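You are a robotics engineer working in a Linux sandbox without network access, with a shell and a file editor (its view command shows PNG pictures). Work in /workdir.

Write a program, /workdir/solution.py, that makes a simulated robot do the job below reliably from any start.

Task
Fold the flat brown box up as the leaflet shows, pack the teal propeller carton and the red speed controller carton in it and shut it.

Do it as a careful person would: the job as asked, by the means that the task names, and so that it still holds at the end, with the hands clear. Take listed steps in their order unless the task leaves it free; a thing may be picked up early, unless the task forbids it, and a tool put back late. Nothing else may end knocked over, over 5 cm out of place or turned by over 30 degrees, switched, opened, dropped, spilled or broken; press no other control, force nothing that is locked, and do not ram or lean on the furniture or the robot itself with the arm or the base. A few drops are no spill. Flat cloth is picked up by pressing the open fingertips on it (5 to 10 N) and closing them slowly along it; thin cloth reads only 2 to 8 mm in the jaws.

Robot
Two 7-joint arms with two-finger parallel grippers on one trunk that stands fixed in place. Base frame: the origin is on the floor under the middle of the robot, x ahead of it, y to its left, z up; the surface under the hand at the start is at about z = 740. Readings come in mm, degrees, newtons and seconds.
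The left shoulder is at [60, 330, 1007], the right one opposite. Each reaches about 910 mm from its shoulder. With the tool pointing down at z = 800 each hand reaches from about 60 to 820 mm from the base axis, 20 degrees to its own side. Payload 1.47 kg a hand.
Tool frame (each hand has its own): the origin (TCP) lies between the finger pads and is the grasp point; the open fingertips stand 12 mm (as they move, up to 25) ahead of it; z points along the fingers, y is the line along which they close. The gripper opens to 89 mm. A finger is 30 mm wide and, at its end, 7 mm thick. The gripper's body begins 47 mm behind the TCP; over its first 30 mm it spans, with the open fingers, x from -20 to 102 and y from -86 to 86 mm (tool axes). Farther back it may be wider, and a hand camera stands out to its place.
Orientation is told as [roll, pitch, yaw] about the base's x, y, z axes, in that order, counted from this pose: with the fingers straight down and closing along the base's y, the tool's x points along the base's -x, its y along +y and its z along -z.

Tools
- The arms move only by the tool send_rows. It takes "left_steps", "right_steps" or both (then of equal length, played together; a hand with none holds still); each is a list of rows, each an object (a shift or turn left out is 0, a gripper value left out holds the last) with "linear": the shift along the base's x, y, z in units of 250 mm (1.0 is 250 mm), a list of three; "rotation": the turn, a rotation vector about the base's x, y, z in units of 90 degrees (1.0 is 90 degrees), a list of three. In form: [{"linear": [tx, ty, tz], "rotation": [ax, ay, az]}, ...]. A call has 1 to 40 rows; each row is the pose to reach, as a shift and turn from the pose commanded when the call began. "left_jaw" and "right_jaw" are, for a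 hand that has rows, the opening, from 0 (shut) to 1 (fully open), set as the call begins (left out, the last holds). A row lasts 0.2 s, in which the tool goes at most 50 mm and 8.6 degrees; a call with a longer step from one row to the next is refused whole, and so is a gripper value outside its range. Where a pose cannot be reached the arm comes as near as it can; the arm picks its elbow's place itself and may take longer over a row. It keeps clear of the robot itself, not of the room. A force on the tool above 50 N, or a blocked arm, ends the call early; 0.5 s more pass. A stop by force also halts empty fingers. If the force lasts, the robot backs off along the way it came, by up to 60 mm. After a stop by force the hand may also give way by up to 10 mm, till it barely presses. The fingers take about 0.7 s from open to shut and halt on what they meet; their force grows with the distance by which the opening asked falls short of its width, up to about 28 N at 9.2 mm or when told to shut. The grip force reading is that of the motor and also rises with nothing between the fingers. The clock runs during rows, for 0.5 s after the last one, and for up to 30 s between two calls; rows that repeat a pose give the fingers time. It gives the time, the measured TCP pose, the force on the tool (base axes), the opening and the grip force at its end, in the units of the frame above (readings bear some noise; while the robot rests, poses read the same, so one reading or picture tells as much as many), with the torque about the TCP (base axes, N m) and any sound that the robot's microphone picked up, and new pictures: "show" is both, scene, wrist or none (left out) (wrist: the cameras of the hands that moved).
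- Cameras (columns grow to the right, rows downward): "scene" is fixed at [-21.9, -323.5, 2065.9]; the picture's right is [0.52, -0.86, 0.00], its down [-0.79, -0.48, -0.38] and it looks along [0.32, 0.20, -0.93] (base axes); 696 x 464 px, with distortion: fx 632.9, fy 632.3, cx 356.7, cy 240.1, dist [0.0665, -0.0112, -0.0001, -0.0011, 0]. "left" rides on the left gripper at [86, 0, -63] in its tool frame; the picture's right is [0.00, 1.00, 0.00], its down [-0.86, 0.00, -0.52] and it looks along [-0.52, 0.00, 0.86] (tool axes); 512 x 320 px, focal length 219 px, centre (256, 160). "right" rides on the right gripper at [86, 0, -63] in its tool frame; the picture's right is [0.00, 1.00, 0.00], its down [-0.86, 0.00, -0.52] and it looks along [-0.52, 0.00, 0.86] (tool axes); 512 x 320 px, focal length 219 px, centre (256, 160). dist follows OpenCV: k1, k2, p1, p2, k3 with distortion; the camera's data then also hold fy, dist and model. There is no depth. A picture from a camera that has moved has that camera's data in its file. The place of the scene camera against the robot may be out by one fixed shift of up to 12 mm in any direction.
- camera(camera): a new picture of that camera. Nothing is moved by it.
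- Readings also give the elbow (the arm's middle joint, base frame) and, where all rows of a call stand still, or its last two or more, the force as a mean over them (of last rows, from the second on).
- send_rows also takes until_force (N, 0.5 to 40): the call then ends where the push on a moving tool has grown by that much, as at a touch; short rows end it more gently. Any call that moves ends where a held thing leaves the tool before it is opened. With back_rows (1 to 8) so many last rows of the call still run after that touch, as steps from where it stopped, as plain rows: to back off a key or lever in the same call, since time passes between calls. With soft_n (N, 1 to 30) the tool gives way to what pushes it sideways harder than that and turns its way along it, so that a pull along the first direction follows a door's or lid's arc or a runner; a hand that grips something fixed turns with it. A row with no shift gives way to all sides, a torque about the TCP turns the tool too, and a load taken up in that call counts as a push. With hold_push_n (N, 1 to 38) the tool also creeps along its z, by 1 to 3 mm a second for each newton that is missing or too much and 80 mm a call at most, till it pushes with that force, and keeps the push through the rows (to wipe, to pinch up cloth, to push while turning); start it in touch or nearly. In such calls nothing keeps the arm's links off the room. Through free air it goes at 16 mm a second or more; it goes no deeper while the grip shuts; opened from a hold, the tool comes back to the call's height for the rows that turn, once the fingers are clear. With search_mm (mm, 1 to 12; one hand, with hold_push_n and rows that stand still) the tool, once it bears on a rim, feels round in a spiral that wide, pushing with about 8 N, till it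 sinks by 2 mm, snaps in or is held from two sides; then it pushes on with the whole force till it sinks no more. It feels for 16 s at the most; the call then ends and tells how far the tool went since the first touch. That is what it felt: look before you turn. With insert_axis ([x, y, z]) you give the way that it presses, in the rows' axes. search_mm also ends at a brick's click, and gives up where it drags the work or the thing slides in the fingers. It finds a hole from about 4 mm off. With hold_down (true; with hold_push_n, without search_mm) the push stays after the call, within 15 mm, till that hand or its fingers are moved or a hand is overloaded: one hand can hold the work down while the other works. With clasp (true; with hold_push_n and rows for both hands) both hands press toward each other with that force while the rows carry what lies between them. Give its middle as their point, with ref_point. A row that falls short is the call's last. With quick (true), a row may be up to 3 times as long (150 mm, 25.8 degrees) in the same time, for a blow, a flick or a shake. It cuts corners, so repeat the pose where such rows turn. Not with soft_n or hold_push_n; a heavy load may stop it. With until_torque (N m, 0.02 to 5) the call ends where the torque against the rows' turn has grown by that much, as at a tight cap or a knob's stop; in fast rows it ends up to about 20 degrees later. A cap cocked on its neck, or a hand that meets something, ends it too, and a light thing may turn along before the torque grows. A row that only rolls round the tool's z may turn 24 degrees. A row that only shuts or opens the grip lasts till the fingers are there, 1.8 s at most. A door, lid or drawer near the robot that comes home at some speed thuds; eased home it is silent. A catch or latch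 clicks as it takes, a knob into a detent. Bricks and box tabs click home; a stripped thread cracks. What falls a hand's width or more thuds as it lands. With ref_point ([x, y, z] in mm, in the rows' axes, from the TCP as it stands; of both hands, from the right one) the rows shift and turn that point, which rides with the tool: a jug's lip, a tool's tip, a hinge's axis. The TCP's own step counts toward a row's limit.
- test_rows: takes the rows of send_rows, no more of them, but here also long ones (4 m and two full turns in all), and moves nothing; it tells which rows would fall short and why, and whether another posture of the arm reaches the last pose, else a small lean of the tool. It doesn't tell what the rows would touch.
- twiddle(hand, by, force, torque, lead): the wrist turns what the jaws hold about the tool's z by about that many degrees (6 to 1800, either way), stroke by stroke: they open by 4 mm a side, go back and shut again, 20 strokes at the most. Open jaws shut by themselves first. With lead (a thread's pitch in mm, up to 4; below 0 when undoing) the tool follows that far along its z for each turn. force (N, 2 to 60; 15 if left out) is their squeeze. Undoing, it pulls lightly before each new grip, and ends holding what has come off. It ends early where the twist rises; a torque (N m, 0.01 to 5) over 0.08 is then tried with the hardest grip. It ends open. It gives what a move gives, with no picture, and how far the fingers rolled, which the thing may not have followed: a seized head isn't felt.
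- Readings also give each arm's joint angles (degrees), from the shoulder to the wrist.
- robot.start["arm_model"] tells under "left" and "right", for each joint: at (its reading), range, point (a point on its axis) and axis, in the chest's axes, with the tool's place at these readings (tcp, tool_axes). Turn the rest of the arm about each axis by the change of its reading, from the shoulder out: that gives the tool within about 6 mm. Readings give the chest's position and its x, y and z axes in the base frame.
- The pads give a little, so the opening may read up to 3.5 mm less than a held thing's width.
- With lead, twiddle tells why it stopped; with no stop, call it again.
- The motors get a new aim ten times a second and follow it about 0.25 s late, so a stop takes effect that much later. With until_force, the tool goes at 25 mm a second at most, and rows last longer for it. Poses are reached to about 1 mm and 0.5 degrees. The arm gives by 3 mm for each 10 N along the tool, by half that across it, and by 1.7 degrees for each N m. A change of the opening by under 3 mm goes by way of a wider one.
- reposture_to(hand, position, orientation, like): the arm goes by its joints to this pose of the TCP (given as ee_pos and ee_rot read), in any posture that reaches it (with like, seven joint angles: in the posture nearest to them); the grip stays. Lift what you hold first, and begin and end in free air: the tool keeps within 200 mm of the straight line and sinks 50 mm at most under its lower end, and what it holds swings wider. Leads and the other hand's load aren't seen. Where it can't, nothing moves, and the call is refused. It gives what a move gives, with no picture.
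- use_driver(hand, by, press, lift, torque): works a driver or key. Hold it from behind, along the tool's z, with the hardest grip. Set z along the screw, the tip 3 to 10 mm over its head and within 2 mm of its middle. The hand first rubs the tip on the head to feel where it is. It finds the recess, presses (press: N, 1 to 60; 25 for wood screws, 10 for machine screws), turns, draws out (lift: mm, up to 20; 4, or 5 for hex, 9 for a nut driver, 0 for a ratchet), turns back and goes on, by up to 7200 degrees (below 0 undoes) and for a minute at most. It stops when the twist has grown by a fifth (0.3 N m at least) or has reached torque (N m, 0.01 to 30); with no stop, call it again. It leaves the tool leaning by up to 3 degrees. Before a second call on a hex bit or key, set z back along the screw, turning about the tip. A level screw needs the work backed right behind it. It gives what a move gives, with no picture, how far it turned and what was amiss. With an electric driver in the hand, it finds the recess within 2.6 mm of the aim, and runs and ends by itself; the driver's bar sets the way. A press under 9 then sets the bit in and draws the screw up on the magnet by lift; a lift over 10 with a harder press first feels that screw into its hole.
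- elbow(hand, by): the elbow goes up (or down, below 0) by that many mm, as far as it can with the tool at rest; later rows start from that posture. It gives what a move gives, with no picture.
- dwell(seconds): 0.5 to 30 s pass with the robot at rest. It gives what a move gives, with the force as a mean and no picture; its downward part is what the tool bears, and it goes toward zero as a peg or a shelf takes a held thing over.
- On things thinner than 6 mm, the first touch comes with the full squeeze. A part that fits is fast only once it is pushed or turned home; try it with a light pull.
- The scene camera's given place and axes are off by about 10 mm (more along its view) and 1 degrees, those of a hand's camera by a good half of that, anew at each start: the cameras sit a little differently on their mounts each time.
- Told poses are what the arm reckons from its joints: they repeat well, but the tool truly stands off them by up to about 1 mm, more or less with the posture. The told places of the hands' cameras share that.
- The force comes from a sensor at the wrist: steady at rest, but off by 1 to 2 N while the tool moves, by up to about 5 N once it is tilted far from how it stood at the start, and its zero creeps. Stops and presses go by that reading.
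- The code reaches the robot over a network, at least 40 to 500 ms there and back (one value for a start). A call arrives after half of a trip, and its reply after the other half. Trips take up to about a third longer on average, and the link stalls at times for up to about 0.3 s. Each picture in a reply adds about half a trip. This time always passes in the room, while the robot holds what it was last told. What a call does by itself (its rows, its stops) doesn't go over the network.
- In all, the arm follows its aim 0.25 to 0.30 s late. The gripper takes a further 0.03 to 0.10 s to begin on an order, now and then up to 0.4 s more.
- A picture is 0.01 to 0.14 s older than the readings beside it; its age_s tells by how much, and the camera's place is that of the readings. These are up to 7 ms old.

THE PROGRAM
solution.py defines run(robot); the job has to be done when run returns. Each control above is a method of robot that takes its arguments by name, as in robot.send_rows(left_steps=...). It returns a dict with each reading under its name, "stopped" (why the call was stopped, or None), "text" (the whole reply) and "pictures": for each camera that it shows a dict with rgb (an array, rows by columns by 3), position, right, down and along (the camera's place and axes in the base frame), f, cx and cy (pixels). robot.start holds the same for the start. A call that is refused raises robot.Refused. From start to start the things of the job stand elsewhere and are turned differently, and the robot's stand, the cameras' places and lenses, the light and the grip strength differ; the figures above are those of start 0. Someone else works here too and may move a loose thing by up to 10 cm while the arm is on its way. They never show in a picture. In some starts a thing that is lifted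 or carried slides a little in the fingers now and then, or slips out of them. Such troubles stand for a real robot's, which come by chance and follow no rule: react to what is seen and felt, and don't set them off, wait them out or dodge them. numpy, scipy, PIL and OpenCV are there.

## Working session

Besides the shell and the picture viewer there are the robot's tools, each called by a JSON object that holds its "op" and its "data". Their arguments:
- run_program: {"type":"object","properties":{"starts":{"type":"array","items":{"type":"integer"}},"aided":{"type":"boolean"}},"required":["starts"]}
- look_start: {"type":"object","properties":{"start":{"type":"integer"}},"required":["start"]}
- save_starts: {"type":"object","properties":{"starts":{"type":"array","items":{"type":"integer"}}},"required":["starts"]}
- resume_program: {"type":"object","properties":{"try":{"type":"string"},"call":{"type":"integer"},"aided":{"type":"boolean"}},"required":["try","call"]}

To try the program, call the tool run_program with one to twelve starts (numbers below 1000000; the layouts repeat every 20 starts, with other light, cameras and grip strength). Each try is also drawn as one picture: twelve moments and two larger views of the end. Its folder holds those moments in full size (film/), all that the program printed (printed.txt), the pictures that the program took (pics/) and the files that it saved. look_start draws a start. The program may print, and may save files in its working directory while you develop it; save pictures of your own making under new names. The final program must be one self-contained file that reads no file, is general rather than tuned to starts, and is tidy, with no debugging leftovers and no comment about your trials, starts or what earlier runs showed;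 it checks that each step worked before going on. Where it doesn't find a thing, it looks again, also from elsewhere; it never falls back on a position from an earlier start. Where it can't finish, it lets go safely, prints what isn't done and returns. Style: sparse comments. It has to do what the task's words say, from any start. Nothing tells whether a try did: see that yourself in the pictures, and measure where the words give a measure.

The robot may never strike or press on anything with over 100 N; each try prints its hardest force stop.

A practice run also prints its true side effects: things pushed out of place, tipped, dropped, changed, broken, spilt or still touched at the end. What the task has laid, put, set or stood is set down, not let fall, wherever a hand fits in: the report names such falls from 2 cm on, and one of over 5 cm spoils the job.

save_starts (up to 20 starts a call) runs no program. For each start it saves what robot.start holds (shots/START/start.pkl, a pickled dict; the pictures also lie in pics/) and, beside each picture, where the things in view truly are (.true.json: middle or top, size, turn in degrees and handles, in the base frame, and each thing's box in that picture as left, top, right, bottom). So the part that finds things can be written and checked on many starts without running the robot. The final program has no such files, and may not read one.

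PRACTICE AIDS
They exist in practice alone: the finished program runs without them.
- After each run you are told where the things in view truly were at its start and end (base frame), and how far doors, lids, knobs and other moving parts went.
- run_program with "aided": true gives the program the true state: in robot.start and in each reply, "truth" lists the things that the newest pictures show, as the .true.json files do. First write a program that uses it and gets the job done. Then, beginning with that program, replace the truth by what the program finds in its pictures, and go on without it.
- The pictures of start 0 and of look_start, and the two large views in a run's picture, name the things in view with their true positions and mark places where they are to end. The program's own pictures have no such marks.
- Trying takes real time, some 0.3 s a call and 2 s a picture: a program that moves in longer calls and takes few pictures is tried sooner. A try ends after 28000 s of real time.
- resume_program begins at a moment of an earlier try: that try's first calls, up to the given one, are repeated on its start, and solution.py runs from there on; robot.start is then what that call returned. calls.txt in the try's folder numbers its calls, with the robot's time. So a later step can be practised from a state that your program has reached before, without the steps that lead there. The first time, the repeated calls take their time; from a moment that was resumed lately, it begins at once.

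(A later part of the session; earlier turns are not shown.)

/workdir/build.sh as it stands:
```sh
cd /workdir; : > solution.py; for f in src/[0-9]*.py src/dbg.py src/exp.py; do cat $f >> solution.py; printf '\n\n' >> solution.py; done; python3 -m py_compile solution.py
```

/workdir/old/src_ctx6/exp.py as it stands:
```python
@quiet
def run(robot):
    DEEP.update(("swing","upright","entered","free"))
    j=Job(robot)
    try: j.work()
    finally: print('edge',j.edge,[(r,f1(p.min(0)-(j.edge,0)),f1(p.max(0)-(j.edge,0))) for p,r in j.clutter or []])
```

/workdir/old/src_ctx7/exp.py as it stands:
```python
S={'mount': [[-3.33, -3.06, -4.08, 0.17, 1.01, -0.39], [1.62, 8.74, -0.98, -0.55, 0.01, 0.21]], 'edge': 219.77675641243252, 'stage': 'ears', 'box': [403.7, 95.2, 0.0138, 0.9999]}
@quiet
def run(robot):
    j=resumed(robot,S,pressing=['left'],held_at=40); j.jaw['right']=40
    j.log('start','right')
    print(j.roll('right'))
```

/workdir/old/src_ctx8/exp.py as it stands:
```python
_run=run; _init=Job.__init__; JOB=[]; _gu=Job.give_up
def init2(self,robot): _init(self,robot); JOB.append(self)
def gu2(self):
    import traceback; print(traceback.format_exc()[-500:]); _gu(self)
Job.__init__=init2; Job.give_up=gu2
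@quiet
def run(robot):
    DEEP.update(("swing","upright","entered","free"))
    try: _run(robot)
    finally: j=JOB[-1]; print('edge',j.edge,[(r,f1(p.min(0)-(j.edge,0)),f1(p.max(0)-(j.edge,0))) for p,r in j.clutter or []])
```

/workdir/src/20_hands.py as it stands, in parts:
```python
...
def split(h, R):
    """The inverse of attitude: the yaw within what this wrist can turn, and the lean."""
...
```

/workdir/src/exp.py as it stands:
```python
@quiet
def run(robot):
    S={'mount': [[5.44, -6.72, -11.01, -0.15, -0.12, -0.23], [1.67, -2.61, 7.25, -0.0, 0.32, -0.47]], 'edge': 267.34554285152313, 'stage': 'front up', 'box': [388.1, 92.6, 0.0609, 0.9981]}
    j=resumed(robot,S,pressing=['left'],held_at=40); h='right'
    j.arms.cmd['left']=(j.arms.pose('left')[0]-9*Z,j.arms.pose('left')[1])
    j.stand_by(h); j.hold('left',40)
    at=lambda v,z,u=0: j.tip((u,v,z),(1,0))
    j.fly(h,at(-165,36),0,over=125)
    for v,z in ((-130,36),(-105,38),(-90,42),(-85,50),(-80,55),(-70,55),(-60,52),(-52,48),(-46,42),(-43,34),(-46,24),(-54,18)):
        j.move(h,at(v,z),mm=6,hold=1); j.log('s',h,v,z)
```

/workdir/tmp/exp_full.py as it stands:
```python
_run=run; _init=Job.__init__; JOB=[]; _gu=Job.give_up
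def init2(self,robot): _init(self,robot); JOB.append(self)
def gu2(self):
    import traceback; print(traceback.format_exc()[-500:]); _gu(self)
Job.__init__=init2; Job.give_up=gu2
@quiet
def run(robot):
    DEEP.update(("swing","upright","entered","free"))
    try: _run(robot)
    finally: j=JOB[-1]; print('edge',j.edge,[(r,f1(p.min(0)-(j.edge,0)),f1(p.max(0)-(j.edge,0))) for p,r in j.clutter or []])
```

{"op": "resume_program", "data": {"try": "066_start44", "call": 260, "aided": true}}

```text
start 44: the program ran to its end; ended at 451 s after 32 calls; force stops 5, the hardest at 50 N; side effects: spares box is still touched; spares box front is still touched; spares box roll is still touched; picture: runs/071_start44/film.png
truly, at the start (base frame, mm): flat brown box middle [411.0, 163.0, 741.0], turned 7.0 degrees; teal propeller carton middle [511.0, -212.0, 750.0], turned -48.0 degrees; flat brown box inside top [411.0, 165.0, 743.0], turned 7.0 degrees; red speed controller carton middle [391.0, -289.0, 750.0], turned 107.0 degrees; flat brown box front wall middle [423.0, 63.0, 741.0], turned to -0.0 degrees (shut 90.0, open 0.0); flat brown box right side middle [522.0, 176.0, 741.0], turned to 0.0 degrees (shut 90.0, open 0.0); flat brown box wall top middle [426.0, 35.0, 741.0], turned to -0.0 degrees (shut 90.0, open 0.0); flat brown box right front ear middle [533.0, 74.0, 741.0], turned to -0.0 degrees (shut 90.0, open 0.0); flat brown box back wall middle [400.0, 264.0, 741.0], turned to -0.0 degrees (shut 90.0, open 0.0); flat brown box inner wall middle [429.0, 8.0, 741.0], turned to -0.0 degrees (shut 90.0, open 0.0); flat brown box left side middle [301.0, 150.0, 741.0], turned to 0.0 degrees (shut 90.0, open 0.0); flat brown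 box right back ear middle [510.0, 276.0, 741.0], turned to 0.0 degrees (shut 90.0, open 0.0); flat brown box left front ear middle [313.0, 49.0, 741.0], turned to -0.0 degrees (shut 90.0, open 0.0); flat brown box left back ear middle [289.0, 251.0, 741.0], turned to 0.0 degrees (shut 90.0, open 0.0); flat brown box lid middle [389.0, 359.0, 741.0], turned to 0.0 degrees (shut 90.0, open 0.0); flat brown box right lid wing middle [488.0, 374.0, 741.0], turned to 0.0 degrees (shut 90.0, open 0.0)
truly, at the end (base frame, mm): flat brown box middle [387.0, 94.0, 741.0], turned -3.0 degrees; teal propeller carton middle [511.0, -212.0, 750.0], turned -48.0 degrees; flat brown box inside top [387.0, 96.0, 743.0], turned -3.0 degrees; flat brown box wall top middle [385.0, 56.0, 777.0], turned to 7.1 degrees (shut 90.0, open 0.0); flat brown box front wall middle [383.0, 36.0, 758.0], turned to 136.6 degrees (shut 90.0, open 0.0); flat brown box inner wall middle [386.0, 82.0, 772.0], turned to 53.8 degrees (shut 90.0, open 0.0); flat brown box back wall middle [393.0, 195.0, 741.0], turned to 0.3 degrees (shut 90.0, open 0.0); flat brown box left back ear middle [288.0, 172.0, 774.0], turned to 93.3 degrees (shut 90.0, open 0.0); flat brown box right back ear middle [494.0, 160.0, 774.0], turned to 92.7 degrees (shut 90.0, open 0.0); flat brown box right front ear middle [490.0, 40.0, 762.0], turned to 149.3 degrees (shut 90.0, open 0.0); flat brown box left front ear middle [278.0, 52.0, 762.0], turned to 149.3 degrees (shut 90.0, open 0.0); flat brown box left side middle [277.0, 101.0, 748.0], turned to 15.4 degrees (shut 90.0, open 0.0); flat brown box right side middle [497.0, 88.0, 748.0], turned to 15.4 degrees (shut 90.0, open 0.0); flat brown box lid middle [398.0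, 291.0, 742.0], turned to -0.2 degrees (shut 90.0, open 0.0); flat brown box left lid wing middle [298.0, 300.0, 742.0], turned to 0.1 degrees (shut 90.0, open 0.0); flat brown box right lid wing middle [499.0, 288.0, 742.0], turned to 0.0 degrees (shut 90.0, open 0.0)
truly, parts that move: flat brown box front wall turns from 90 (shut) to 0 (open) degrees: -0 at the start, -0.2 to 136.6 on the way, 136.6 at the end; flat brown box right side turns from 90 (shut) to 0 (open) degrees: 0 at the start, 0 to 92.1 on the way, 15.4 at the end; flat brown box wall top turns from 90 (shut) to 0 (open) degrees: -0 at the start, -0 to 22.5 on the way, 7.1 at the end; flat brown box right front ear turns from 90 (shut) to 0 (open) degrees: -0 at the start, -36.4 to 172.1 on the way, 149.3 at the end; flat brown box back wall turns from 90 (shut) to 0 (open) degrees: -0 at the start, -0 to 0.4 on the way, 0.3 at the end; flat brown box inner wall turns from 90 (shut) to 0 (open) degrees: -0 at the start, -0 to 122.6 on the way, 53.8 at the end; flat brown box left side turns from 90 (shut) to 0 (open) degrees: 0 at the start, -0.1 to 160.1 on the way, 15.4 at the end; flat brown box right back ear turns from 90 (shut) to 0 (open) degrees: 0 at the start, -36.4 to 172 on the way, 92.7 at the end
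```

```bash
cd /workdir && for d in $(ls -d runs/* | tail -2); do echo $d; cut -c1-200 $d/log.txt; done
```

```text
runs/070_start44
   see 0 l front up [383.7 93.0 -3.6] 24.7 [12.5 9.3] err [-1.2 1.9 0.0]
492s touch l 4.6  [0.1 40.2 4.6] F [-2.1 0.9 5.8] sL=86 sR=87 efL=88 efR=88 ebL=93 ebR=93 fw=51 top=39 in=78 box [1.4 -1.9] 0 
497s eased l 3  [0.5 40.2 3.6] F [-0.8 0.2 30.7]  box [1.4 -1.9] 0 
497s hold l  [0.5 40.2 3.6] F [-0.8 0.2 30.7]  box [1.4 -1.9] 0 
504s s r -130 36  [0.8 -130.0 35.7] F [-0.5 -0.5 -0.3]  H [-0.8 0.2 30.6] [0.3 52.7 24.6] box [1.4 -1.9] 0 
507s s r -105 38  [1.1 -105.5 37.7] F [-1.2 -1.8 0.0] fw=75 in=76 H [-0.9 0.3 30.3] [0.4 52.7 24.6] box [1.4 -1.9] 0 
508s s r -90 42  [1.5 -92.5 40.6] F [-0.5 -4.9 -0.8] efL=92 efR=92 fw=91 H [-1.3 0.3 30.7] [0.4 52.7 24.6] box [1.4 -1.9] 0 
510s s r -85 50  [1.0 -85.3 50.4] F [-0.9 -2.1 1.3] efL=94 efR=94 H [-1.1 0.4 30.7] [0.3 52.8 24.6] box [1.4 -1.9] 0 
511s s r -80 55  [1.5 -80.8 55.5] F [-0.4 -2.0 0.8]  H [-0.9 0.7 30.9] [0.3 52.9 24.6] box [1.4 -1.9] 0 
512s s r -70 55  [0.8 -69.8 54.9] F [-0.9 -0.8 -0.3] efL=90 efR=91 fw=60 in=75 H [-1.2 0.9 30.7] [0.4 52.9 24.6] box [1.4 -1.9] 0 
513s s r -60 52  [1.1 -60.7 52.9] F [-0.2 -1.3 1.8] efL=98 efR=96 fw=66 H [-1.1 0.3 30.5] [0.4 52.9 24.6] box [1.4 -1.9] 0 
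515s s r -52 48  [1.2 -52.1 49.6] F [-0.2 -1.3 3.4] sL=91 sR=90 efL=107 efR=105 fw=76 in=77 H [-1.0 0.5 30.5] [0.4 52.9 24.6] box [1.4 -1.9] 0 
516s s r -46 42  [2.2 -46.0 46.6] F [-1.0 -2.8 8.7] efL=109 efR=107 fw=78 H [-0.9 0.6 30.5] [0.4 52.9 24.6] box [1.4 -1.9] 0 
517s s r -43 34  [3.2 -40.3 44.2] F [-1.6 -3.4 18.2] efR=100 top=35 in=82 H [-0.7 0.6 30.2] [0.4 52.9 24.6] box [1.4 -1.9] 0 
518s s r -46 24  [3.4 -39.0 42.7] F [-5.2 -2.1 31.4] sR=87 efR=95 fw=82 top=28 in=89 H [-0.4 0.7 30.0] [0.4 52.9 24.6] box [1.4 -1.9] 0 
520s s r -54 18  [3.6 -38.2 41.9] F [-4.7 8.8 34.3] top=26 in=92 H [-0.2 0.4 29.8] [0.4 52.9 24.6] box [1.4 -1.9] 0 
{}{}
runs/071_start44
   see 0 l front up [385.0 94.1 -3.5] 23.9 [12.7 9.4] err [-1.2 2.0 0.3]
425s touch l 4.6  [0.1 39.2 4.6] F [-2.4 0.9 6.5] sL=86 sR=86 efL=88 efR=88 ebL=93 ebR=93 fw=50 top=9 in=72 box [1.2 -2.0] -1 
429s eased l 3  [0.8 39.0 3.3] F [-0.7 0.2 30.3]  box [1.2 -2.0] -1 
429s hold l  [0.8 39.0 3.3] F [-0.7 0.2 30.3]  box [1.2 -2.0] -1 
437s s r -130 36  [-0.3 -129.5 36.3] F [-0.6 -0.3 0.3]  H [-0.9 0.2 30.4] [0.5 51.4 24.3] box [1.2 -2.0] -1 
439s s r -105 38  [0.4 -102.2 48.0] F [-7.0 -5.9 20.1] fw=78 H [-0.1 0.2 29.6] [0.5 51.4 24.3] box [1.2 -2.0] -1 
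440s s r -90 42  [0.4 -89.7 49.2] F [-5.2 -7.3 15.4] efL=99 efR=99 fw=91 top=13 H [-0.3 0.6 29.8] [0.6 51.5 24.3] box [1.2 -2.0] -1 
442s s r -85 50  [0.5 -88.8 49.5] F [-0.4 -7.7 1.1] efL=102 efR=102 H [-0.6 0.6 30.2] [0.6 51.6 24.3] box [1.2 -2.0] -1 
443s s r -80 55  [0.4 -82.8 54.4] F [1.0 -6.1 -0.5] efL=110 efR=110 H [-0.7 0.8 30.7] [0.6 51.8 24.3] box [1.2 -2.0] -1 
444s s r -70 55  [0.7 -73.4 53.9] F [0.9 -7.5 -0.8] sL=73 sR=74 efL=143 efR=148 fw=101 in=68 H [-1.0 0.8 30.5] [0.6 51.9 24.3] box [1.2 -2.0] -1 
445s s r -60 52  [0.6 -66.4 52.1] F [-1.4 -12.7 4.0] sL=67 sR=67 efL=155 efR=155 fw=107 top=16 in=64 H [-0.8 1.4 30.6] [0.3 52.1 24.4] box [1.1 -1.0] -1 
446s s r -52 48  [1.2 -59.8 50.0] F [-2.4 -17.2 8.1] sL=61 sR=61 efL=157 efR=157 fw=112 top=21 in=58 H [-0.5 3.6 30.5] [0.6 53.7 24.5] box [2.0 0.0] 0 
448s s r -46 42  [1.5 -52.1 45.9] F [-2.5 -14.6 10.5] sL=50 sR=50 efL=162 efR=162 fw=121 H [-0.5 3.7 30.7] [0.6 53.9 24.5] box [2.0 0.0] 0 
449s s r -43 34  [1.5 -47.4 42.6] F [-4.6 -15.6 19.0] sL=41 sR=41 efL=160 efR=160 fw=127 H [-0.4 3.8 30.5] [0.6 53.9 24.5] box [2.0 0.0] 0 
450s s r -46 24  [1.6 -44.3 39.8] F [-6.1 -11.6 28.8] sL=32 sR=32 efL=156 efR=156 fw=131 in=55 H [-0.0 3.7 30.2] [0.7 54.0 24.5] box [2.0 0.0] 0 
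451s s r -54 18  [3.4 -49.9 33.1] F [-1.6 -6.1 22.9] sL=16 sR=16 efL=149 efR=149 fw=136 top=8 H [-0.9 4.7 31.4] [0.7 54.0 24.5] box [2.0 0.0] 0 
{}{}
```

```bash
cd /workdir && cp tmp/exp_full.py src/exp.py && bash build.sh && for d in runs/0[56]*; do e=$(grep -h '^edge' $d/log.txt 2>/dev/null| cut -d' ' -f2); p=$(grep -h ' place ' $d/log.txt | head -1 | sed 's/.*place r \[ *//' | cut -d' ' -f1); [ -n "$p" ] && python3 -c "print(int('$d'.split('start')[1])%20, round($e), round(float('$p')-$e))"; done 2>/dev/null | sort -n | uniq | tr '\n' ';'
```

```text
0 213 172;0 214 171;0 223 158;1 268 165;1 269 164;2 218 187;3 371 97;3 376 98;4 217 188;4 267 89;4 268 154;4 268 160;4 269 88;5 418 98;5 420 89;6 367 98;6 370 98;7 320 164;8 269 171;9 320 165;10 318 172;10 325 165;10 326 165;11 224 181;12 221 184;13 318 165;14 219 171;14 220 175;14 220 180;14 226 173;15 269 171;15 270 170;16 309 165;17 265 165;18 320 165;19 326 165;
```

{"op": "run_program", "data": {"starts": [43,44,45,47,49], "aided": true}}

```text
start 43: the program ran to its end; ended at 861 s after 523 calls; force stops 0; side effects: none; picture: runs/072_start43/film.png
truly, at the start (base frame, mm): flat brown box middle [541.0, 257.0, 741.0], turned 156.0 degrees; teal propeller carton middle [591.0, -156.0, 750.0], turned 140.0 degrees; flat brown box inside top [540.0, 256.0, 743.0], turned 156.0 degrees; red speed controller carton middle [475.0, -171.0, 750.0], turned 8.0 degrees; flat brown box right back ear middle [398.0, 211.0, 741.0], turned to 0.0 degrees (shut 90.0, open 0.0); flat brown box lid flap middle [423.0, -6.0, 741.0], turned to 0.0 degrees (shut 90.0, open 0.0); flat brown box back wall middle [499.0, 165.0, 741.0], turned to -0.0 degrees (shut 90.0, open 0.0); flat brown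 box right lid wing middle [367.0, 116.0, 741.0], turned to 0.0 degrees (shut 90.0, open 0.0); flat brown box right side middle [439.0, 303.0, 741.0], turned to 0.0 degrees (shut 90.0, open 0.0); flat brown box lid middle [460.0, 77.0, 741.0], turned to 0.0 degrees (shut 90.0, open 0.0); flat brown box left lid wing middle [551.0, 33.0, 741.0], turned to 0.0 degrees (shut 90.0, open 0.0); flat brown box left back ear middle [601.0, 120.0, 741.0], turned to 0.0 degrees (shut 90.0, open 0.0); flat brown box right front ear middle [481.0, 396.0, 741.0], turned to -0.0 degrees (shut 90.0, open 0.0); flat brown box front wall middle [582.0, 350.0, 741.0], turned to -0.0 degrees (shut 90.0, open 0.0); flat brown box left side middle [642.0, 212.0, 741.0], turned to 0.0 degrees (shut 90.0, open 0.0); flat brown box wall top middle [593.0, 375.0, 741.0], turned to -0.0 degrees (shut 90.0, open 0.0)
truly, at the end (base frame, mm): flat brown box middle [469.0, 191.0, 741.0], turned -180.0 degrees; flat brown box inside top [469.0, 189.0, 743.0], turned -180.0 degrees; flat brown box back wall middle [469.0, 113.0, 766.0], turned to 87.6 degrees (shut 90.0, open 0.0); flat brown box right back ear middle [409.0, 118.0, 766.0], turned to 91.4 degrees (shut 90.0, open 0.0); flat brown box left back ear middle [528.0, 118.0, 766.0], turned to 91.4 degrees (shut 90.0, open 0.0); flat brown box lid middle [469.0, 184.0, 791.0], turned to 91.8 degrees (shut 90.0, open 0.0); flat brown box wall top middle [469.0, 264.0, 791.0], turned to 78.6 degrees (shut 90.0, open 0.0); flat brown box right lid wing middle [388.0, 187.0, 773.0], turned to 92.9 degrees (shut 90.0, open 0.0); flat brown box left lid wing middle [550.0, 187.0, 773.0], turned to 92.5 degrees (shut 90.0, open 0.0); flat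 brown box right side middle [382.0, 191.0, 766.0], turned to 89.1 degrees (shut 90.0, open 0.0); flat brown box left side middle [555.0, 191.0, 766.0], turned to 89.1 degrees (shut 90.0, open 0.0); flat brown box front wall middle [469.0, 268.0, 766.0], turned to 89.5 degrees (shut 90.0, open 0.0); flat brown box right front ear middle [411.0, 264.0, 766.0], turned to 89.6 degrees (shut 90.0, open 0.0); flat brown box inner wall middle [469.0, 261.0, 768.0], turned to 100.4 degrees (shut 90.0, open 0.0); flat brown box left front ear middle [526.0, 264.0, 766.0], turned to 89.6 degrees (shut 90.0, open 0.0); box leaflet middle [880.0, 187.0, 873.0], turned -102.0 degrees
truly, parts that move: flat brown box right back ear turns from 90 (shut) to 0 (open) degrees: 0 at the start, -75.8 to 172.1 on the way, 91.4 at the end; flat brown box lid flap turns from 90 (shut) to 0 (open) degrees: 0 at the start, -1.1 to 135.1 on the way, 113.1 at the end; flat brown box back wall turns from 90 (shut) to 0 (open) degrees: -0 at the start, -0 to 90.6 on the way, 87.6 at the end; flat brown box right lid wing turns from 90 (shut) to 0 (open) degrees: 0 at the start, -0.2 to 171.7 on the way, 92.9 at the end; flat brown box right side turns from 90 (shut) to 0 (open) degrees: 0 at the start, -1.5 to 160.3 on the way, 89.1 at the end; flat brown box lid turns from 90 (shut) to 0 (open) degrees: 0 at the start, -1.1 to 91.8 on the way, 91.8 at the end; flat brown box left lid wing turns from 90 (shut) to 0 (open) degrees: 0 at the start, 0 to 172 on the way, 92.5 at the end; flat brown box left back ear turns from 90 (shut) to 0 (open) degrees: 0 at the start, -73.7 to 172.1 on the way, 91.4 at the end

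start 44: the program ran to its end; ended at 554 s after 344 calls; force stops 1, the hardest at 50 N; side effects: none; picture: runs/072_start44/film.png
truly, at the start (base frame, mm): flat brown box middle [411.0, 163.0, 741.0], turned 7.0 degrees; teal propeller carton middle [511.0, -212.0, 750.0], turned -48.0 degrees; flat brown box inside top [411.0, 165.0, 743.0], turned 7.0 degrees; red speed controller carton middle [391.0, -289.0, 750.0], turned 107.0 degrees; flat brown box front wall middle [423.0, 63.0, 741.0], turned to -0.0 degrees (shut 90.0, open 0.0); flat brown box right side middle [522.0, 176.0, 741.0], turned to 0.0 degrees (shut 90.0, open 0.0); flat brown box wall top middle [426.0, 35.0, 741.0], turned to -0.0 degrees (shut 90.0, open 0.0); flat brown box right front ear middle [533.0, 74.0, 741.0], turned to -0.0 degrees (shut 90.0, open 0.0); flat brown box back wall middle [400.0, 264.0, 741.0], turned to -0.0 degrees (shut 90.0, open 0.0); flat brown box inner wall middle [429.0, 8.0, 741.0], turned to -0.0 degrees (shut 90.0, open 0.0); flat brown box left side middle [301.0, 150.0, 741.0], turned to 0.0 degrees (shut 90.0, open 0.0); flat brown box right back ear middle [510.0, 276.0, 741.0], turned to 0.0 degrees (shut 90.0, open 0.0); flat brown box left front ear middle [313.0, 49.0, 741.0], turned to -0.0 degrees (shut 90.0, open 0.0); flat brown box left back ear middle [289.0, 251.0, 741.0], turned to 0.0 degrees (shut 90.0, open 0.0); flat brown box lid middle [389.0, 359.0, 741.0], turned to 0.0 degrees (shut 90.0, open 0.0); flat brown box right lid wing middle [488.0, 374.0, 741.0], turned to 0.0 degrees (shut 90.0, open 0.0)
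truly, at the end (base frame, mm): flat brown box middle [371.0, 82.0, 741.0], turned 1.0 degrees; teal propeller carton middle [511.0, -212.0, 750.0], turned -48.0 degrees; flat brown box left lid wing middle [268.0, 279.0, 766.0], turned to 0.3 degrees (shut 90.0, open 0.0); flat brown box lid middle [369.0, 277.0, 765.0], turned to -0.3 degrees (shut 90.0, open 0.0); flat brown box right lid wing middle [450.0, 278.0, 784.0], turned to 93.1 degrees (shut 90.0, open 0.0); flat brown box lid flap middle [367.0, 362.0, 792.0], turned to 28.5 degrees (shut 90.0, open 0.0); flat brown box left back ear middle [311.0, 153.0, 766.0], turned to 92.3 degrees (shut 90.0, open 0.0); flat brown box back wall middle [370.0, 183.0, 746.0], turned to 11.4 degrees (shut 90.0, open 0.0); flat brown box right back ear middle [430.0, 155.0, 766.0], turned to 92.7 degrees (shut 90.0, open 0.0); flat brown box left side middle [284.0, 81.0, 766.0], turned to 89.0 degrees (shut 90.0, open 0.0); flat brown box right side middle [458.0, 83.0, 766.0], turned to 89.0 degrees (shut 90.0, open 0.0); flat brown box wall top middle [372.0, 9.0, 791.0], turned to 81.0 degrees (shut 90.0, open 0.0); flat brown box inner wall middle [372.0, 12.0, 767.0], turned to 98.0 degrees (shut 90.0, open 0.0)
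truly, parts that move: flat brown box front wall turns from 90 (shut) to 0 (open) degrees: -0 at the start, -0.2 to 91 on the way, 89.5 at the end; flat brown box right side turns from 90 (shut) to 0 (open) degrees: 0 at the start, 0 to 160.5 on the way, 89 at the end; flat brown box wall top turns from 90 (shut) to 0 (open) degrees: -0 at the start, -0 to 81.3 on the way, 81 at the end; flat brown box right front ear turns from 90 (shut) to 0 (open) degrees: -0 at the start, -76.6 to 172.1 on the way, 89.6 at the end; flat brown box back wall turns from 90 (shut) to 0 (open) degrees: -0 at the start, -0 to 86.6 on the way, 11.4 at the end; flat brown box inner wall turns from 90 (shut) to 0 (open) degrees: -0 at the start, -0 to 132.1 on the way, 98 at the end; flat brown box left side turns from 90 (shut) to 0 (open) degrees: 0 at the start, -0.1 to 160.5 on the way, 89 at the end; flat brown box right back ear turns from 90 (shut) to 0 (open) degrees: 0 at the start, -76.6 to 172 on the way, 92.7 at the end

start 45: the program ran to its end; ended at 823 s after 505 calls; force stops 0; side effects: none; picture: runs/072_start45/film.png
truly, at the start (base frame, mm): flat brown box middle [624.0, 290.0, 741.0], turned -179.0 degrees; teal propeller carton middle [616.0, -267.0, 750.0], turned -167.0 degrees; flat brown box inside top [624.0, 289.0, 743.0], turned -179.0 degrees; red speed controller carton middle [628.0, -143.0, 750.0], turned -115.0 degrees; flat brown box right side middle [513.0, 288.0, 741.0], turned to 0.0 degrees (shut 90.0, open 0.0); flat brown box right back ear middle [515.0, 187.0, 741.0], turned to 0.0 degrees (shut 90.0, open 0.0); flat brown box right front ear middle [511.0, 390.0, 741.0], turned to -0.0 degrees (shut 90.0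, open 0.0); flat brown box back wall middle [626.0, 189.0, 741.0], turned to -0.0 degrees (shut 90.0, open 0.0); flat brown box right lid wing middle [528.0, 88.0, 741.0], turned to 0.0 degrees (shut 90.0, open 0.0); flat brown box front wall middle [622.0, 392.0, 741.0], turned to -0.0 degrees (shut 90.0, open 0.0); flat brown box lid middle [628.0, 93.0, 741.0], turned to 0.0 degrees (shut 90.0, open 0.0); flat brown box wall top middle [621.0, 419.0, 741.0], turned to -0.0 degrees (shut 90.0, open 0.0); flat brown box inner wall middle [620.0, 447.0, 741.0], turned to 0.0 degrees (shut 90.0, open 0.0); flat brown box left side middle [735.0, 293.0, 741.0], turned to 0.0 degrees (shut 90.0, open 0.0); flat brown box left back ear middle [737.0, 192.0, 741.0], turned to 0.0 degrees (shut 90.0, open 0.0); flat brown box lid flap middle [630.0, 2.0, 741.0], turned to 0.0 degrees (shut 90.0, open 0.0)
truly, at the end (base frame, mm): flat brown box middle [517.0, 148.0, 741.0], turned -180.0 degrees; flat brown box inside top [517.0, 146.0, 743.0], turned -180.0 degrees; flat brown box back wall middle [517.0, 70.0, 766.0], turned to 87.6 degrees (shut 90.0, open 0.0); flat brown box right back ear middle [458.0, 75.0, 766.0], turned to 91.4 degrees (shut 90.0, open 0.0); flat brown box left back ear middle [576.0, 76.0, 766.0], turned to 91.2 degrees (shut 90.0, open 0.0); flat brown box lid middle [517.0, 141.0, 791.0], turned to 91.8 degrees (shut 90.0, open 0.0); flat brown box right lid wing middle [436.0, 144.0, 773.0], turned to 92.7 degrees (shut 90.0, open 0.0); flat brown box left lid wing middle [598.0, 145.0, 773.0], turned to 92.4 degrees (shut 90.0, open 0.0); flat brown box right side middle [430.0, 148.0, 766.0], turned to 89.1 degrees (shut 90.0, open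 0.0); flat brown box left side middle [604.0, 148.0, 766.0], turned to 89.1 degrees (shut 90.0, open 0.0); flat brown box wall top middle [517.0, 222.0, 791.0], turned to 77.2 degrees (shut 90.0, open 0.0); flat brown box lid flap middle [517.0, 213.0, 772.0], turned to 87.8 degrees (shut 90.0, open 0.0); flat brown box right front ear middle [459.0, 221.0, 766.0], turned to 89.6 degrees (shut 90.0, open 0.0); flat brown box inner wall middle [517.0, 218.0, 768.0], turned to 101.8 degrees (shut 90.0, open 0.0); flat brown box front wall middle [517.0, 225.0, 766.0], turned to 89.6 degrees (shut 90.0, open 0.0); flat brown box left front ear middle [574.0, 222.0, 766.0], turned to 89.6 degrees (shut 90.0, open 0.0)
truly, parts that move: flat brown box right side turns from 90 (shut) to 0 (open) degrees: 0 at the start, -0.6 to 150.9 on the way, 89.1 at the end; flat brown box right back ear turns from 90 (shut) to 0 (open) degrees: 0 at the start, -41.4 to 172.1 on the way, 91.4 at the end; flat brown box right front ear turns from 90 (shut) to 0 (open) degrees: -0 at the start, -41.4 to 172.1 on the way, 89.6 at the end; flat brown box back wall turns from 90 (shut) to 0 (open) degrees: -0 at the start, -0 to 90.6 on the way, 87.6 at the end; flat brown box right lid wing turns from 90 (shut) to 0 (open) degrees: 0 at the start, -0.1 to 172 on the way, 92.7 at the end; flat brown box front wall turns from 90 (shut) to 0 (open) degrees: -0 at the start, -0.2 to 91.5 on the way, 89.6 at the end; flat brown box lid turns from 90 (shut) to 0 (open) degrees: 0 at the start, -1 to 91.8 on the way, 91.8 at the end; flat brown box wall top turns from 90 (shut) to 0 (open) degrees: -0 at the start, -0 to 80.3 on the way, 77.2 at the end

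start 47: the program ran to its end; ended at 855 s after 558 calls; force stops 0; side effects: none; picture: runs/072_start47/film.png
truly, at the start (base frame, mm): flat brown box middle [454.0, 142.0, 741.0], turned -152.0 degrees; teal propeller carton middle [604.0, -225.0, 750.0], turned -118.0 degrees; flat brown box inside top [455.0, 141.0, 743.0], turned -152.0 degrees; red speed controller carton middle [378.0, -196.0, 750.0], turned 174.0 degrees; flat brown box front wall middle [406.0, 232.0, 741.0], turned to -0.0 degrees (shut 90.0, open 0.0); flat brown box wall top middle [393.0, 256.0, 741.0], turned to -0.0 degrees (shut 90.0, open 0.0); flat brown box right side middle [356.0, 90.0, 741.0], turned to 0.0 degrees (shut 90.0, open 0.0); flat brown box inner wall middle [380.0, 280.0, 741.0], turned to 0.0 degrees (shut 90.0, open 0.0); flat brown box right front ear middle [308.0, 180.0, 741.0], turned to -0.0 degrees (shut 90.0, open 0.0); flat brown box left side middle [552.0, 195.0, 741.0], turned to 0.0 degrees (shut 90.0, open 0.0); flat brown box left front ear middle [504.0, 285.0, 741.0], turned to -0.0 degrees (shut 90.0, open 0.0); flat brown box back wall middle [502.0, 53.0, 741.0], turned to -0.0 degrees (shut 90.0, open 0.0); flat brown box right lid wing middle [460.0, -82.0, 741.0], turned to 0.0 degrees (shut 90.0, open 0.0); flat brown box right back ear middle [404.0, 1.0, 741.0], turned to 0.0 degrees (shut 90.0, open 0.0); flat brown box left back ear middle [600.0, 106.0, 741.0], turned to 0.0 degrees (shut 90.0, open 0.0); flat brown box lid flap middle [591.0, -112.0, 741.0], turned to 0.0 degrees (shut 90.0, open 0.0)
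truly, at the end (base frame, mm): flat brown box middle [489.0, 182.0, 741.0], turned -180.0 degrees; flat brown box inside top [489.0, 180.0, 743.0], turned -180.0 degrees; flat brown box back wall middle [490.0, 104.0, 766.0], turned to 87.5 degrees (shut 90.0, open 0.0); flat brown box right back ear middle [430.0, 109.0, 766.0], turned to 90.7 degrees (shut 90.0, open 0.0); flat brown box left back ear middle [549.0, 109.0, 766.0], turned to 90.7 degrees (shut 90.0, open 0.0); flat brown box lid middle [489.0, 175.0, 791.0], turned to 91.9 degrees (shut 90.0, open 0.0); flat brown box right lid wing middle [407.0, 178.0, 773.0], turned to 89.0 degrees (shut 90.0, open 0.0); flat brown box left lid wing middle [571.0, 179.0, 773.0], turned to 92.6 degrees (shut 90.0, open 0.0); flat brown box right side middle [403.0, 181.0, 766.0], turned to 89.1 degrees (shut 90.0, open 0.0); flat brown box left side middle [576.0, 182.0, 766.0], turned to 89.1 degrees (shut 90.0, open 0.0); flat brown box wall top middle [489.0, 255.0, 791.0], turned to 78.2 degrees (shut 90.0, open 0.0); flat brown box right front ear middle [431.0, 255.0, 766.0], turned to 89.6 degrees (shut 90.0, open 0.0); flat brown box front wall middle [489.0, 259.0, 766.0], turned to 89.5 degrees (shut 90.0, open 0.0); flat brown box inner wall middle [489.0, 252.0, 768.0], turned to 100.8 degrees (shut 90.0, open 0.0); flat brown box lid flap middle [489.0, 247.0, 772.0], turned to 87.7 degrees (shut 90.0, open 0.0); flat brown box left front ear middle [547.0, 256.0, 766.0], turned to 89.6 degrees (shut 90.0, open 0.0)
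truly, parts that move: flat brown box front wall turns from 90 (shut) to 0 (open) degrees: -0 at the start, -0.2 to 91.7 on the way, 89.5 at the end; flat brown box wall top turns from 90 (shut) to 0 (open) degrees: -0 at the start, -0 to 80.8 on the way, 78.2 at the end; flat brown box right side turns from 90 (shut) to 0 (open) degrees: 0 at the start, -0.1 to 160.4 on the way, 89.1 at the end; flat brown box inner wall turns from 90 (shut) to 0 (open) degrees: 0 at the start, 0 to 123.6 on the way, 100.8 at the end; flat brown box right front ear turns from 90 (shut) to 0 (open) degrees: -0 at the start, -76.2 to 172 on the way, 89.6 at the end; flat brown box left side turns from 90 (shut) to 0 (open) degrees: 0 at the start, 0 to 159.9 on the way, 89.1 at the end; flat brown box left front ear turns from 90 (shut) to 0 (open) degrees: -0 at the start, -74.2 to 172 on the way, 89.6 at the end; flat brown box back wall turns from 90 (shut) to 0 (open) degrees: -0 at the start, -0 to 90.7 on the way, 87.5 at the end

start 49: the program ran to its end; ended at 808 s after 523 calls; force stops 0; side effects: none; picture: runs/072_start49/film.png
truly, at the start (base frame, mm): flat brown box middle [470.0, 155.0, 741.0], turned -150.0 degrees; teal propeller carton middle [441.0, -232.0, 750.0], turned -133.0 degrees; flat brown box inside top [471.0, 154.0, 743.0], turned -150.0 degrees; red speed controller carton middle [688.0, -273.0, 750.0], turned 168.0 degrees; flat brown box lid flap middle [614.0, -95.0, 741.0], turned to 0.0 degrees (shut 90.0, open 0.0); flat brown box right lid wing middle [482.0, -69.0, 741.0], turned to 0.0 degrees (shut 90.0, open 0.0); flat brown box lid middle [568.0, -16.0, 741.0], turned to 0.0 degrees (shut 90.0, open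 0.0); flat brown box right side middle [373.0, 100.0, 741.0], turned to 0.0 degrees (shut 90.0, open 0.0); flat brown box back wall middle [520.0, 67.0, 741.0], turned to -0.0 degrees (shut 90.0, open 0.0); flat brown box front wall middle [419.0, 243.0, 741.0], turned to -0.0 degrees (shut 90.0, open 0.0); flat brown box right back ear middle [424.0, 13.0, 741.0], turned to 0.0 degrees (shut 90.0, open 0.0); flat brown box right front ear middle [322.0, 189.0, 741.0], turned to -0.0 degrees (shut 90.0, open 0.0); flat brown box wall top middle [405.0, 267.0, 741.0], turned to -0.0 degrees (shut 90.0, open 0.0); flat brown box left side middle [566.0, 211.0, 741.0], turned to 0.0 degrees (shut 90.0, open 0.0); flat brown box inner wall middle [392.0, 291.0, 741.0], turned to 0.0 degrees (shut 90.0, open 0.0); flat brown box left back ear middle [616.0, 123.0, 741.0], turned to 0.0 degrees (shut 90.0, open 0.0)
truly, at the end (base frame, mm): flat brown box middle [490.0, 154.0, 741.0], turned -178.0 degrees; flat brown box inside top [490.0, 153.0, 743.0], turned -178.0 degrees; flat brown box back wall middle [492.0, 77.0, 766.0], turned to 87.5 degrees (shut 90.0, open 0.0); flat brown box right back ear middle [432.0, 80.0, 766.0], turned to 90.9 degrees (shut 90.0, open 0.0); flat brown box left back ear middle [551.0, 83.0, 766.0], turned to 90.9 degrees (shut 90.0, open 0.0); flat brown box lid middle [490.0, 147.0, 791.0], turned to 91.9 degrees (shut 90.0, open 0.0); flat brown box right lid wing middle [409.0, 148.0, 773.0], turned to 92.7 degrees (shut 90.0, open 0.0); flat brown box left lid wing middle [571.0, 153.0, 773.0], turned to 92.3 degrees (shut 90.0, open 0.0); flat brown box right side middle [403.0, 152.0, 766.0], turned to 89.1 degrees (shut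 90.0, open 0.0); flat brown box left side middle [576.0, 157.0, 766.0], turned to 89.1 degrees (shut 90.0, open 0.0); flat brown box wall top middle [487.0, 228.0, 791.0], turned to 78.1 degrees (shut 90.0, open 0.0); flat brown box right front ear middle [430.0, 226.0, 766.0], turned to 89.6 degrees (shut 90.0, open 0.0); flat brown box front wall middle [487.0, 231.0, 766.0], turned to 89.6 degrees (shut 90.0, open 0.0); flat brown box lid flap middle [488.0, 220.0, 772.0], turned to 87.8 degrees (shut 90.0, open 0.0); flat brown box inner wall middle [488.0, 224.0, 768.0], turned to 100.9 degrees (shut 90.0, open 0.0); flat brown box left front ear middle [545.0, 229.0, 766.0], turned to 89.6 degrees (shut 90.0, open 0.0)
truly, parts that move: flat brown box lid flap turns from 90 (shut) to 0 (open) degrees: 0 at the start, -1.4 to 133.7 on the way, 87.8 at the end; flat brown box right lid wing turns from 90 (shut) to 0 (open) degrees: 0 at the start, 0 to 171.1 on the way, 92.7 at the end; flat brown box lid turns from 90 (shut) to 0 (open) degrees: 0 at the start, -1.1 to 91.9 on the way, 91.9 at the end; flat brown box right side turns from 90 (shut) to 0 (open) degrees: 0 at the start, 0 to 160.3 on the way, 89.1 at the end; flat brown box back wall turns from 90 (shut) to 0 (open) degrees: -0 at the start, -0 to 90.6 on the way, 87.5 at the end; flat brown box front wall turns from 90 (shut) to 0 (open) degrees: -0 at the start, -0.2 to 91.8 on the way, 89.6 at the end; flat brown box right back ear turns from 90 (shut) to 0 (open) degrees: 0 at the start, -75.6 to 172.1 on the way, 90.9 at the end; flat brown box right front ear turns from 90 (shut) to 0 (open) degrees: -0 at the start, -75.6 to 172.1 on the way, 89.6 at the end
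```

```bash
cd /workdir && python3 sum.py 5 | grep -v '^  File\|^Traceback\|^<run' | cut -c1-170
```

```text
== 072_start43 182 lines
23s place r [468.30171727 191.69828273 740.        ]  [198.7 380.6 269.9] F [-0.8 -1.8 -1.1]  box [-6.6 4.4] 0 
852s home l 2.2 stopped [0.6 -64.4 54.2] F [0.9 -0.9 -0.3] ebR=91 lid=92 box [0.5 -0.9] 0 
The box is folded, packed and shut.
edge 371.1181130629596 [(58, '[385.2 -90
{'view': 617, 'set_down': 606, 'stand_by': 622, 'ear': 615, 'pack': 607}{}
   {'repost': 2, 'gripped': 4, 'down': 4, 'shoved': 3, 'eased': 6, 'hold': 6, 'preload': 6, 'swept': 5, 'ear': 4, 'wedge': 10, 'rolled': 1, 'flap': 1}
== 072_start44 156 lines
20s place r [356.49072521  95.         740.        ]  [52.1 -346.6 269.4] F [-0.5 -0.3 0.3]  box [2.7 -5.7] 1 
   see 30 l open [371.0 90.1 0.9] 17.1 [4.3 7.5] err [-1.1 6.1 0.1]
  ! 543s pry ['left hand out of reach, approached as far as the arm can: row 7 (row 7: joint 2, 4 at its end (1 is at the shoulder
  ! 544s pry ['left hand out of reach, approached as far as the arm can: row 1 (row 1: joint 2, 4 at its end (1 is at the shoulder
544s fly l [68.5, -115.4, -65.6, 181.2, -77.1, 110.8, 156.0] [253.67258658 281.17640388 774.65922203]  [-107.1 198.5 76.7] F [-0.2 0.1 -0.3]  H [-1.1 
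Stopped: the left hand did not get to its place. Not done: fold the lid's wings and flap, pack the cartons, shut the lid.
^^^^^^^^^^^^^^^^^^^^
edge 269.41331675847624 [(58, '[340.1 -2
{}{'view': -356}
   {'repost': 3, 'shoved': 2, 'eased': 5, 'hold': 4, 'preload': 5, 'swept': 3, 'ear': 4, 'wedge': 27, 'rolled': 1, 'flap': 1}
== 072_start45 179 lines
22s place r [510.22441335 148.49753498 740.        ]  [-14.2 459.0 269.3] F [-0.1 -0.5 -0.4]  box [2.9 -0.5] 0 
814s home l 1.4 stopped [-0.2 -63.9 53.4] F [-0.1 -0.4 1.2] sL=89 lid=92 flap=88 box [2.1 0.7] 0 
The box is folded, packed and shut.
edge 420.13733478211407 [(58, '[383.1 -1
{'view': 619, 'set_down': 608, 'stand_by': 629, 'ear': 629, 'pack': 609}{'view': -349, 'pick': -363, 'make_room': -398, 'set_down': -412, 'sweep': -352, 'swing': -369}
   {'repost': 7, 'gripped': 3, 'down': 3, 'shoved': 2, 'eased': 6, 'hold': 6, 'preload': 6, 'swept': 5, 'ear': 4, 'wedge': 11, 'rolled': 1, 'flap': 1}
== 072_start47 187 lines
   see 3 l flat teal 20.0 [602.4 -212.4] 0.98 err [-1.6 12.6 -0.3]
   see 3 l flat red 20.0 [370.9 -183.1] 0.90 err [-7.1 12.9 2.1]
19s place r [480.08508155 179.91491845 740.        ]  [-99.2 309.3 270.1] F [0.1 -0.0 0.1]  box [-4.5 7.2] 0 
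736s down r 39.2 17.3 stopped [32.2 7.8 22.9] F [-0.1 0.3 0.6]  box [1.7 -0.2] 0 
737s down r 39.2 17.3 stopped [32.4 7.6 22.9] F [-0.2 -0.1 0.5]  box [1.7 -0.2] 0 
847s home l 1.8 stopped [0.5 -65.2 53.8] F [0.6 0.3 1.9] lid=92 flap=88 box [1.3 0.9] 0 
The box is folded, packed and shut.
edge 319.9468682040182 [(58, '[369.1 -13
{'view': 624, 'set_down': 617, 'stand_by': 630, 'ear': 625, 'pack': 615}{'view': -360, 'pick': -354}
   {'repost': 5, 'gripped': 4, 'down': 5, 'shoved': 3, 'eased': 6, 'hold': 6, 'preload': 6, 'swept': 5, 'ear': 4, 'wedge': 10, 'rolled': 1, 'flap': 1}
== 072_start49 179 lines
19s place r [485.82456883 174.17543117 740.        ]  [-133.6 305.7 269.2] F [-0.1 0.2 0.2]  box [-9.4 2.0] 0 
797s home l 1.5 stopped [-0.8 -64.7 53.5] F [0.1 -0.6 0.7] sR=89 lid=92 flap=88 box [2.7 1.7] 0 
The box is folded, packed and shut.
edge 317.9785914849445 [(58, '[396.8 -23
{'view': 605, 'stand_by': 615, 'ear': 613}{}
   {'repost': 2, 'shoved': 3, 'gripped': 3, 'down': 3, 'eased': 6, 'hold': 6, 'preload': 6, 'swept': 5, 'ear': 4, 'wedge': 11, 'rolled': 1, 'flap': 1}
```

```bash
cd /workdir && grep -n -A7 'bench . -2' runs/072_start43/log.txt | cut -c1-165; tail -42 runs/072_start43/log.txt | cut -c1-165; ls runs/072_start43/film
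```

```text
50:263s bench l -2 40.3  [-122.0 -9.9 2.8] F [0.1 0.5 -0.6]  H [-2.7 1.7 29.6] [0.3 29.7 23.9] box [-1.9 0.9] 0 
51-266s preload l -8.4 10.3 1  [-110.9 -10.2 -0.5] F [-10.1 1.3 3.8] sR=-2 H [-2.1 1.3 29.1] [0.3 29.7 24.0] box [-1.9 0.9] 0 
52-268s arc l 6 7.8  [-110.7 -10.7 4.6] F [-7.8 1.2 -2.2] sR=5 H [-1.6 1.0 28.8] [1.0 29.6 23.8] box [-0.9 0.9] 0 
53-270s arc l 15 8.2  [-108.9 -11.3 11.8] F [-9.1 1.0 -3.3] sR=13 H [-0.7 -0.4 27.7] [1.7 29.4 24.1] box [0.1 0.9] 0 
54-272s arc l 30 10.2  [-103.3 -11.8 22.8] F [-11.4 0.2 0.0] sR=27 H [1.0 -1.2 27.3] [2.9 29.4 23.8] box [1.1 0.9] 0 
55-274s arc l 52 6.1  [-88.7 -10.8 38.0] F [-6.5 -1.2 2.2] sR=54 H [1.4 -1.0 27.2] [3.2 29.5 23.8] box [2.1 0.9] 0 
56-   see 25 l one side [470.1 193.1 -0.4] 23.9 [12.7 6.5] err [1.5 -1.1 0.0]
57-290s swept l 17.2  [-29.9 -30.0 17.5] F [-11.4 -0.6 13.1] sR=160 efR=-76 ebR=-76 H [1.4 -1.7 26.7] [0.4 29.7 23.8] box [-1.1 1.1] 0 
--
139:632s bench r -2 27.5  [-108.5 197.5 3.3] F [-0.5 -0.6 -0.6]  H [-2.6 0.3 28.9] [0.5 151.4 24.8] box [-0.6 1.7] 0 9
140-635s preload r -7.8 9.9 1  [-98.8 197.2 1.6] F [-10.2 0.2 1.3]  H [-2.1 0.5 28.5] [0.6 151.4 24.8] box [-0.6 1.7] 0 9
141-636s arc r 6 10.2  [-98.8 197.0 5.6] F [-10.7 -0.3 -1.8] wR=6 H [-1.9 0.4 28.5] [0.6 151.4 24.8] box [-0.6 1.7] 0 9
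142-638s arc r 15 9.1  [-98.0 196.9 11.1] F [-10.4 -1.7 -3.0] wR=14 H [-1.9 0.6 28.3] [0.7 151.4 24.8] box [-0.6 1.7] 0 9
143-640s arc r 30 11.3  [-94.1 197.0 20.8] F [-12.8 0.8 0.7] wR=28 H [-1.7 0.6 28.3] [0.8 151.4 24.8] box [-0.6 1.7] 0 9
144-642s arc r 52 5.7  [-81.0 196.7 33.5] F [-6.9 -0.2 1.8] wR=57 H [-1.4 0.6 28.3] [0.9 151.4 24.8] box [-0.6 1.7] 0 9
145-   see 42 r one wing [467.1 190.4 -0.2] 13.4 [4.9 5.1] err [-0.4 -1.4 0.0]
146-658s swept r 3.7  [-29.5 213.9 9.7] F [-2.7 0.6 2.4] wR=172 H [-1.2 0.1 28.3] [1.1 151.1 24.8] box [-0.1 1.4] 0 9
635s preload r -7.8 9.9 1  [-98.8 197.2 1.6] F [-10.2 0.2 1.3]  H [-2.1 0.5 28.5] [0.6 151.4 24.8] box [-0.6 1.7] 0 9
636s arc r 6 10.2  [-98.8 197.0 5.6] F [-10.7 -0.3 -1.8] wR=6 H [-1.9 0.4 28.5] [0.6 151.4 24.8] box [-0.6 1.7] 0 9
638s arc r 15 9.1  [-98.0 196.9 11.1] F [-10.4 -1.7 -3.0] wR=14 H [-1.9 0.6 28.3] [0.7 151.4 24.8] box [-0.6 1.7] 0 9
640s arc r 30 11.3  [-94.1 197.0 20.8] F [-12.8 0.8 0.7] wR=28 H [-1.7 0.6 28.3] [0.8 151.4 24.8] box [-0.6 1.7] 0 9
642s arc r 52 5.7  [-81.0 196.7 33.5] F [-6.9 -0.2 1.8] wR=57 H [-1.4 0.6 28.3] [0.9 151.4 24.8] box [-0.6 1.7] 0 9
   see 42 r one wing [467.1 190.4 -0.2] 13.4 [4.9 5.1] err [-0.4 -1.4 0.0]
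658s swept r 3.7  [-29.5 213.9 9.7] F [-2.7 0.6 2.4] wR=172 H [-1.2 0.1 28.3] [1.1 151.1 24.8] box [-0.1 1.4] 0 9
662s back r  [-95.3 215.0 72.8] F [-0.3 -0.2 -0.6] wR=93 H [-1.0 0.1 28.5] [1.1 151.1 24.8] box [-0.1 1.4] 0 9
   see 43 r wings [467.9 190.0 -0.1] 11.7 [5.0 4.7] err [0.4 -1.0 0.0]
675s swept r 2.8  [0.7 226.0 27.5] F [-1.2 2.6 0.3] flap=135 H [-1.0 0.0 28.5] [0.3 150.7 24.8] box [-0.9 1.0] 0 9
678s back r  [-0.5 280.7 72.2] F [-0.7 0.0 -0.2] flap=72 H [-0.8 0.0 28.2] [0.3 150.7 24.8] box [-0.9 1.0] 0 9
   see 44 r open [467.9 188.8 -0.1] 19.2 [5.1 8.8] err [0.9 1.0 -0.1]
   see 45 r open teal 20.0 [617.1 -191.0] 0.97 err [0.1 0.0 0.2]
   see 46 r open teal 20.0 [616.2 -190.6] 0.98 err [-0.8 0.4 0.3]
723s gripped r 39.2  [148.6 378.9 3.2] F [-0.3 0.3 0.1] bw=10 box [-0.9 -1.2] 0 
734s carried r 39.2  [31.2 8.2 72.0] F [-0.4 0.3 -0.4]  box [-0.9 -1.2] 0 
738s down r 39.2 0.4 stopped [31.1 7.3 6.3] F [-0.4 -0.3 0.5]  box [-0.9 -1.2] 0 
   see 47 r open [467.9 189.1 -0.1] 18.5 [5.0 9.3] err [0.9 0.8 -0.1]
   see 48 r open [468.2 189.0 -0.2] 18.5 [4.8 8.6] err [1.2 0.8 -0.2]
   see 49 r open red 20.0 [479.5 -206.0] 0.96 err [0.5 -1.0 -1.1]
   see 50 r open red 20.0 [477.7 -206.6] 0.94 err [-1.3 -1.6 -0.3]
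772s gripped r 49.2  [9.8 395.0 2.8] F [-0.4 0.3 0.1]  box [-1.2 -1.0] 0 
781s carried r 49.2  [-35.4 -0.8 71.0] F [-0.6 -0.1 -0.2]  box [-1.2 -1.0] 0 
786s down r 49.2 -0.0 stopped [-35.3 -0.8 5.9] F [-0.4 0.0 0.2]  box [-1.2 -2.0] 0 
   see 51 r open [468.1 189.4 -0.2] 19.2 [5.5 9.4] err [0.6 1.6 0.0]
   see 52 r packed [468.3 190.2 -0.2] 19.7 [7.6 7.1] err [0.7 0.8 -0.0]
807s touch l 51.3  [0.1 -78.9 51.3] F [1.0 -0.3 0.7]  box [-1.3 -0.8] 0 
813s eased l 4  [0.5 -79.4 50.5] F [0.6 0.2 25.9]  box [-0.3 0.2] 0 
813s hold l  [0.5 -79.4 50.5] F [0.6 0.2 25.9]  box [-0.3 0.2] 0 
   see 53 r packed [468.5 190.1 -0.0] 18.8 [6.9 7.0] err [1.2 0.9 0.2]
827s upright r  [-0.8 75.3 156.9] F [-0.1 1.2 0.3] bw=90 lid=8 H [0.6 -1.5 25.6] [0.0 -91.3 72.1] box [-0.5 -0.9] 0 
831s over r  [-0.7 49.8 83.1] F [-0.9 0.9 2.4] lid=52 H [0.7 -1.7 25.2] [-0.1 -91.3 72.0] box [-0.5 -0.9] 0 
836s low r  [-0.5 49.5 68.0] F [-0.0 -0.1 2.7] lid=67 box [-0.5 -1.9] 0 
839s tucked l  [0.1 -75.1 72.0] F [0.5 -2.2 -1.2] flap=105 box [-0.5 -0.9] 0 
841s entered r  [0.0 47.7 61.6] F [-2.5 4.3 8.5] lid=75 flap=113 box [0.5 -1.9] 0 
846s pressed l  [0.1 -61.9 63.7] F [0.5 -0.3 -0.3] bw=88 lid=88 box [0.5 -1.9] 0 
852s home l 2.2 stopped [0.6 -64.4 54.2] F [0.9 -0.9 -0.3] ebR=91 lid=92 box [0.5 -0.9] 0 
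854s free l  [-0.1 -64.5 112.1] F [0.8 -0.3 -1.4]  box [0.5 -0.9] 0 
   see 54 r shut [469.0 191.2 -0.1] 13.9 [5.4 7.3] err [-0.3 -0.2 -0.1]
The box is folded, packed and shut.
edge 371.1181130629596 [(58, '[385.2 -90.0]', '[515.2 435.0]')]
{'view': 617, 'set_down': 606, 'stand_by': 622, 'ear': 615, 'pack': 607}{}
00_0s.png
01_41s.png
02_90s.png
03_126s.png
04_178s.png
05_251s.png
06_384s.png
07_527s.png
08_597s.png
09_700s.png
10_827s.png
11_861s.png
```

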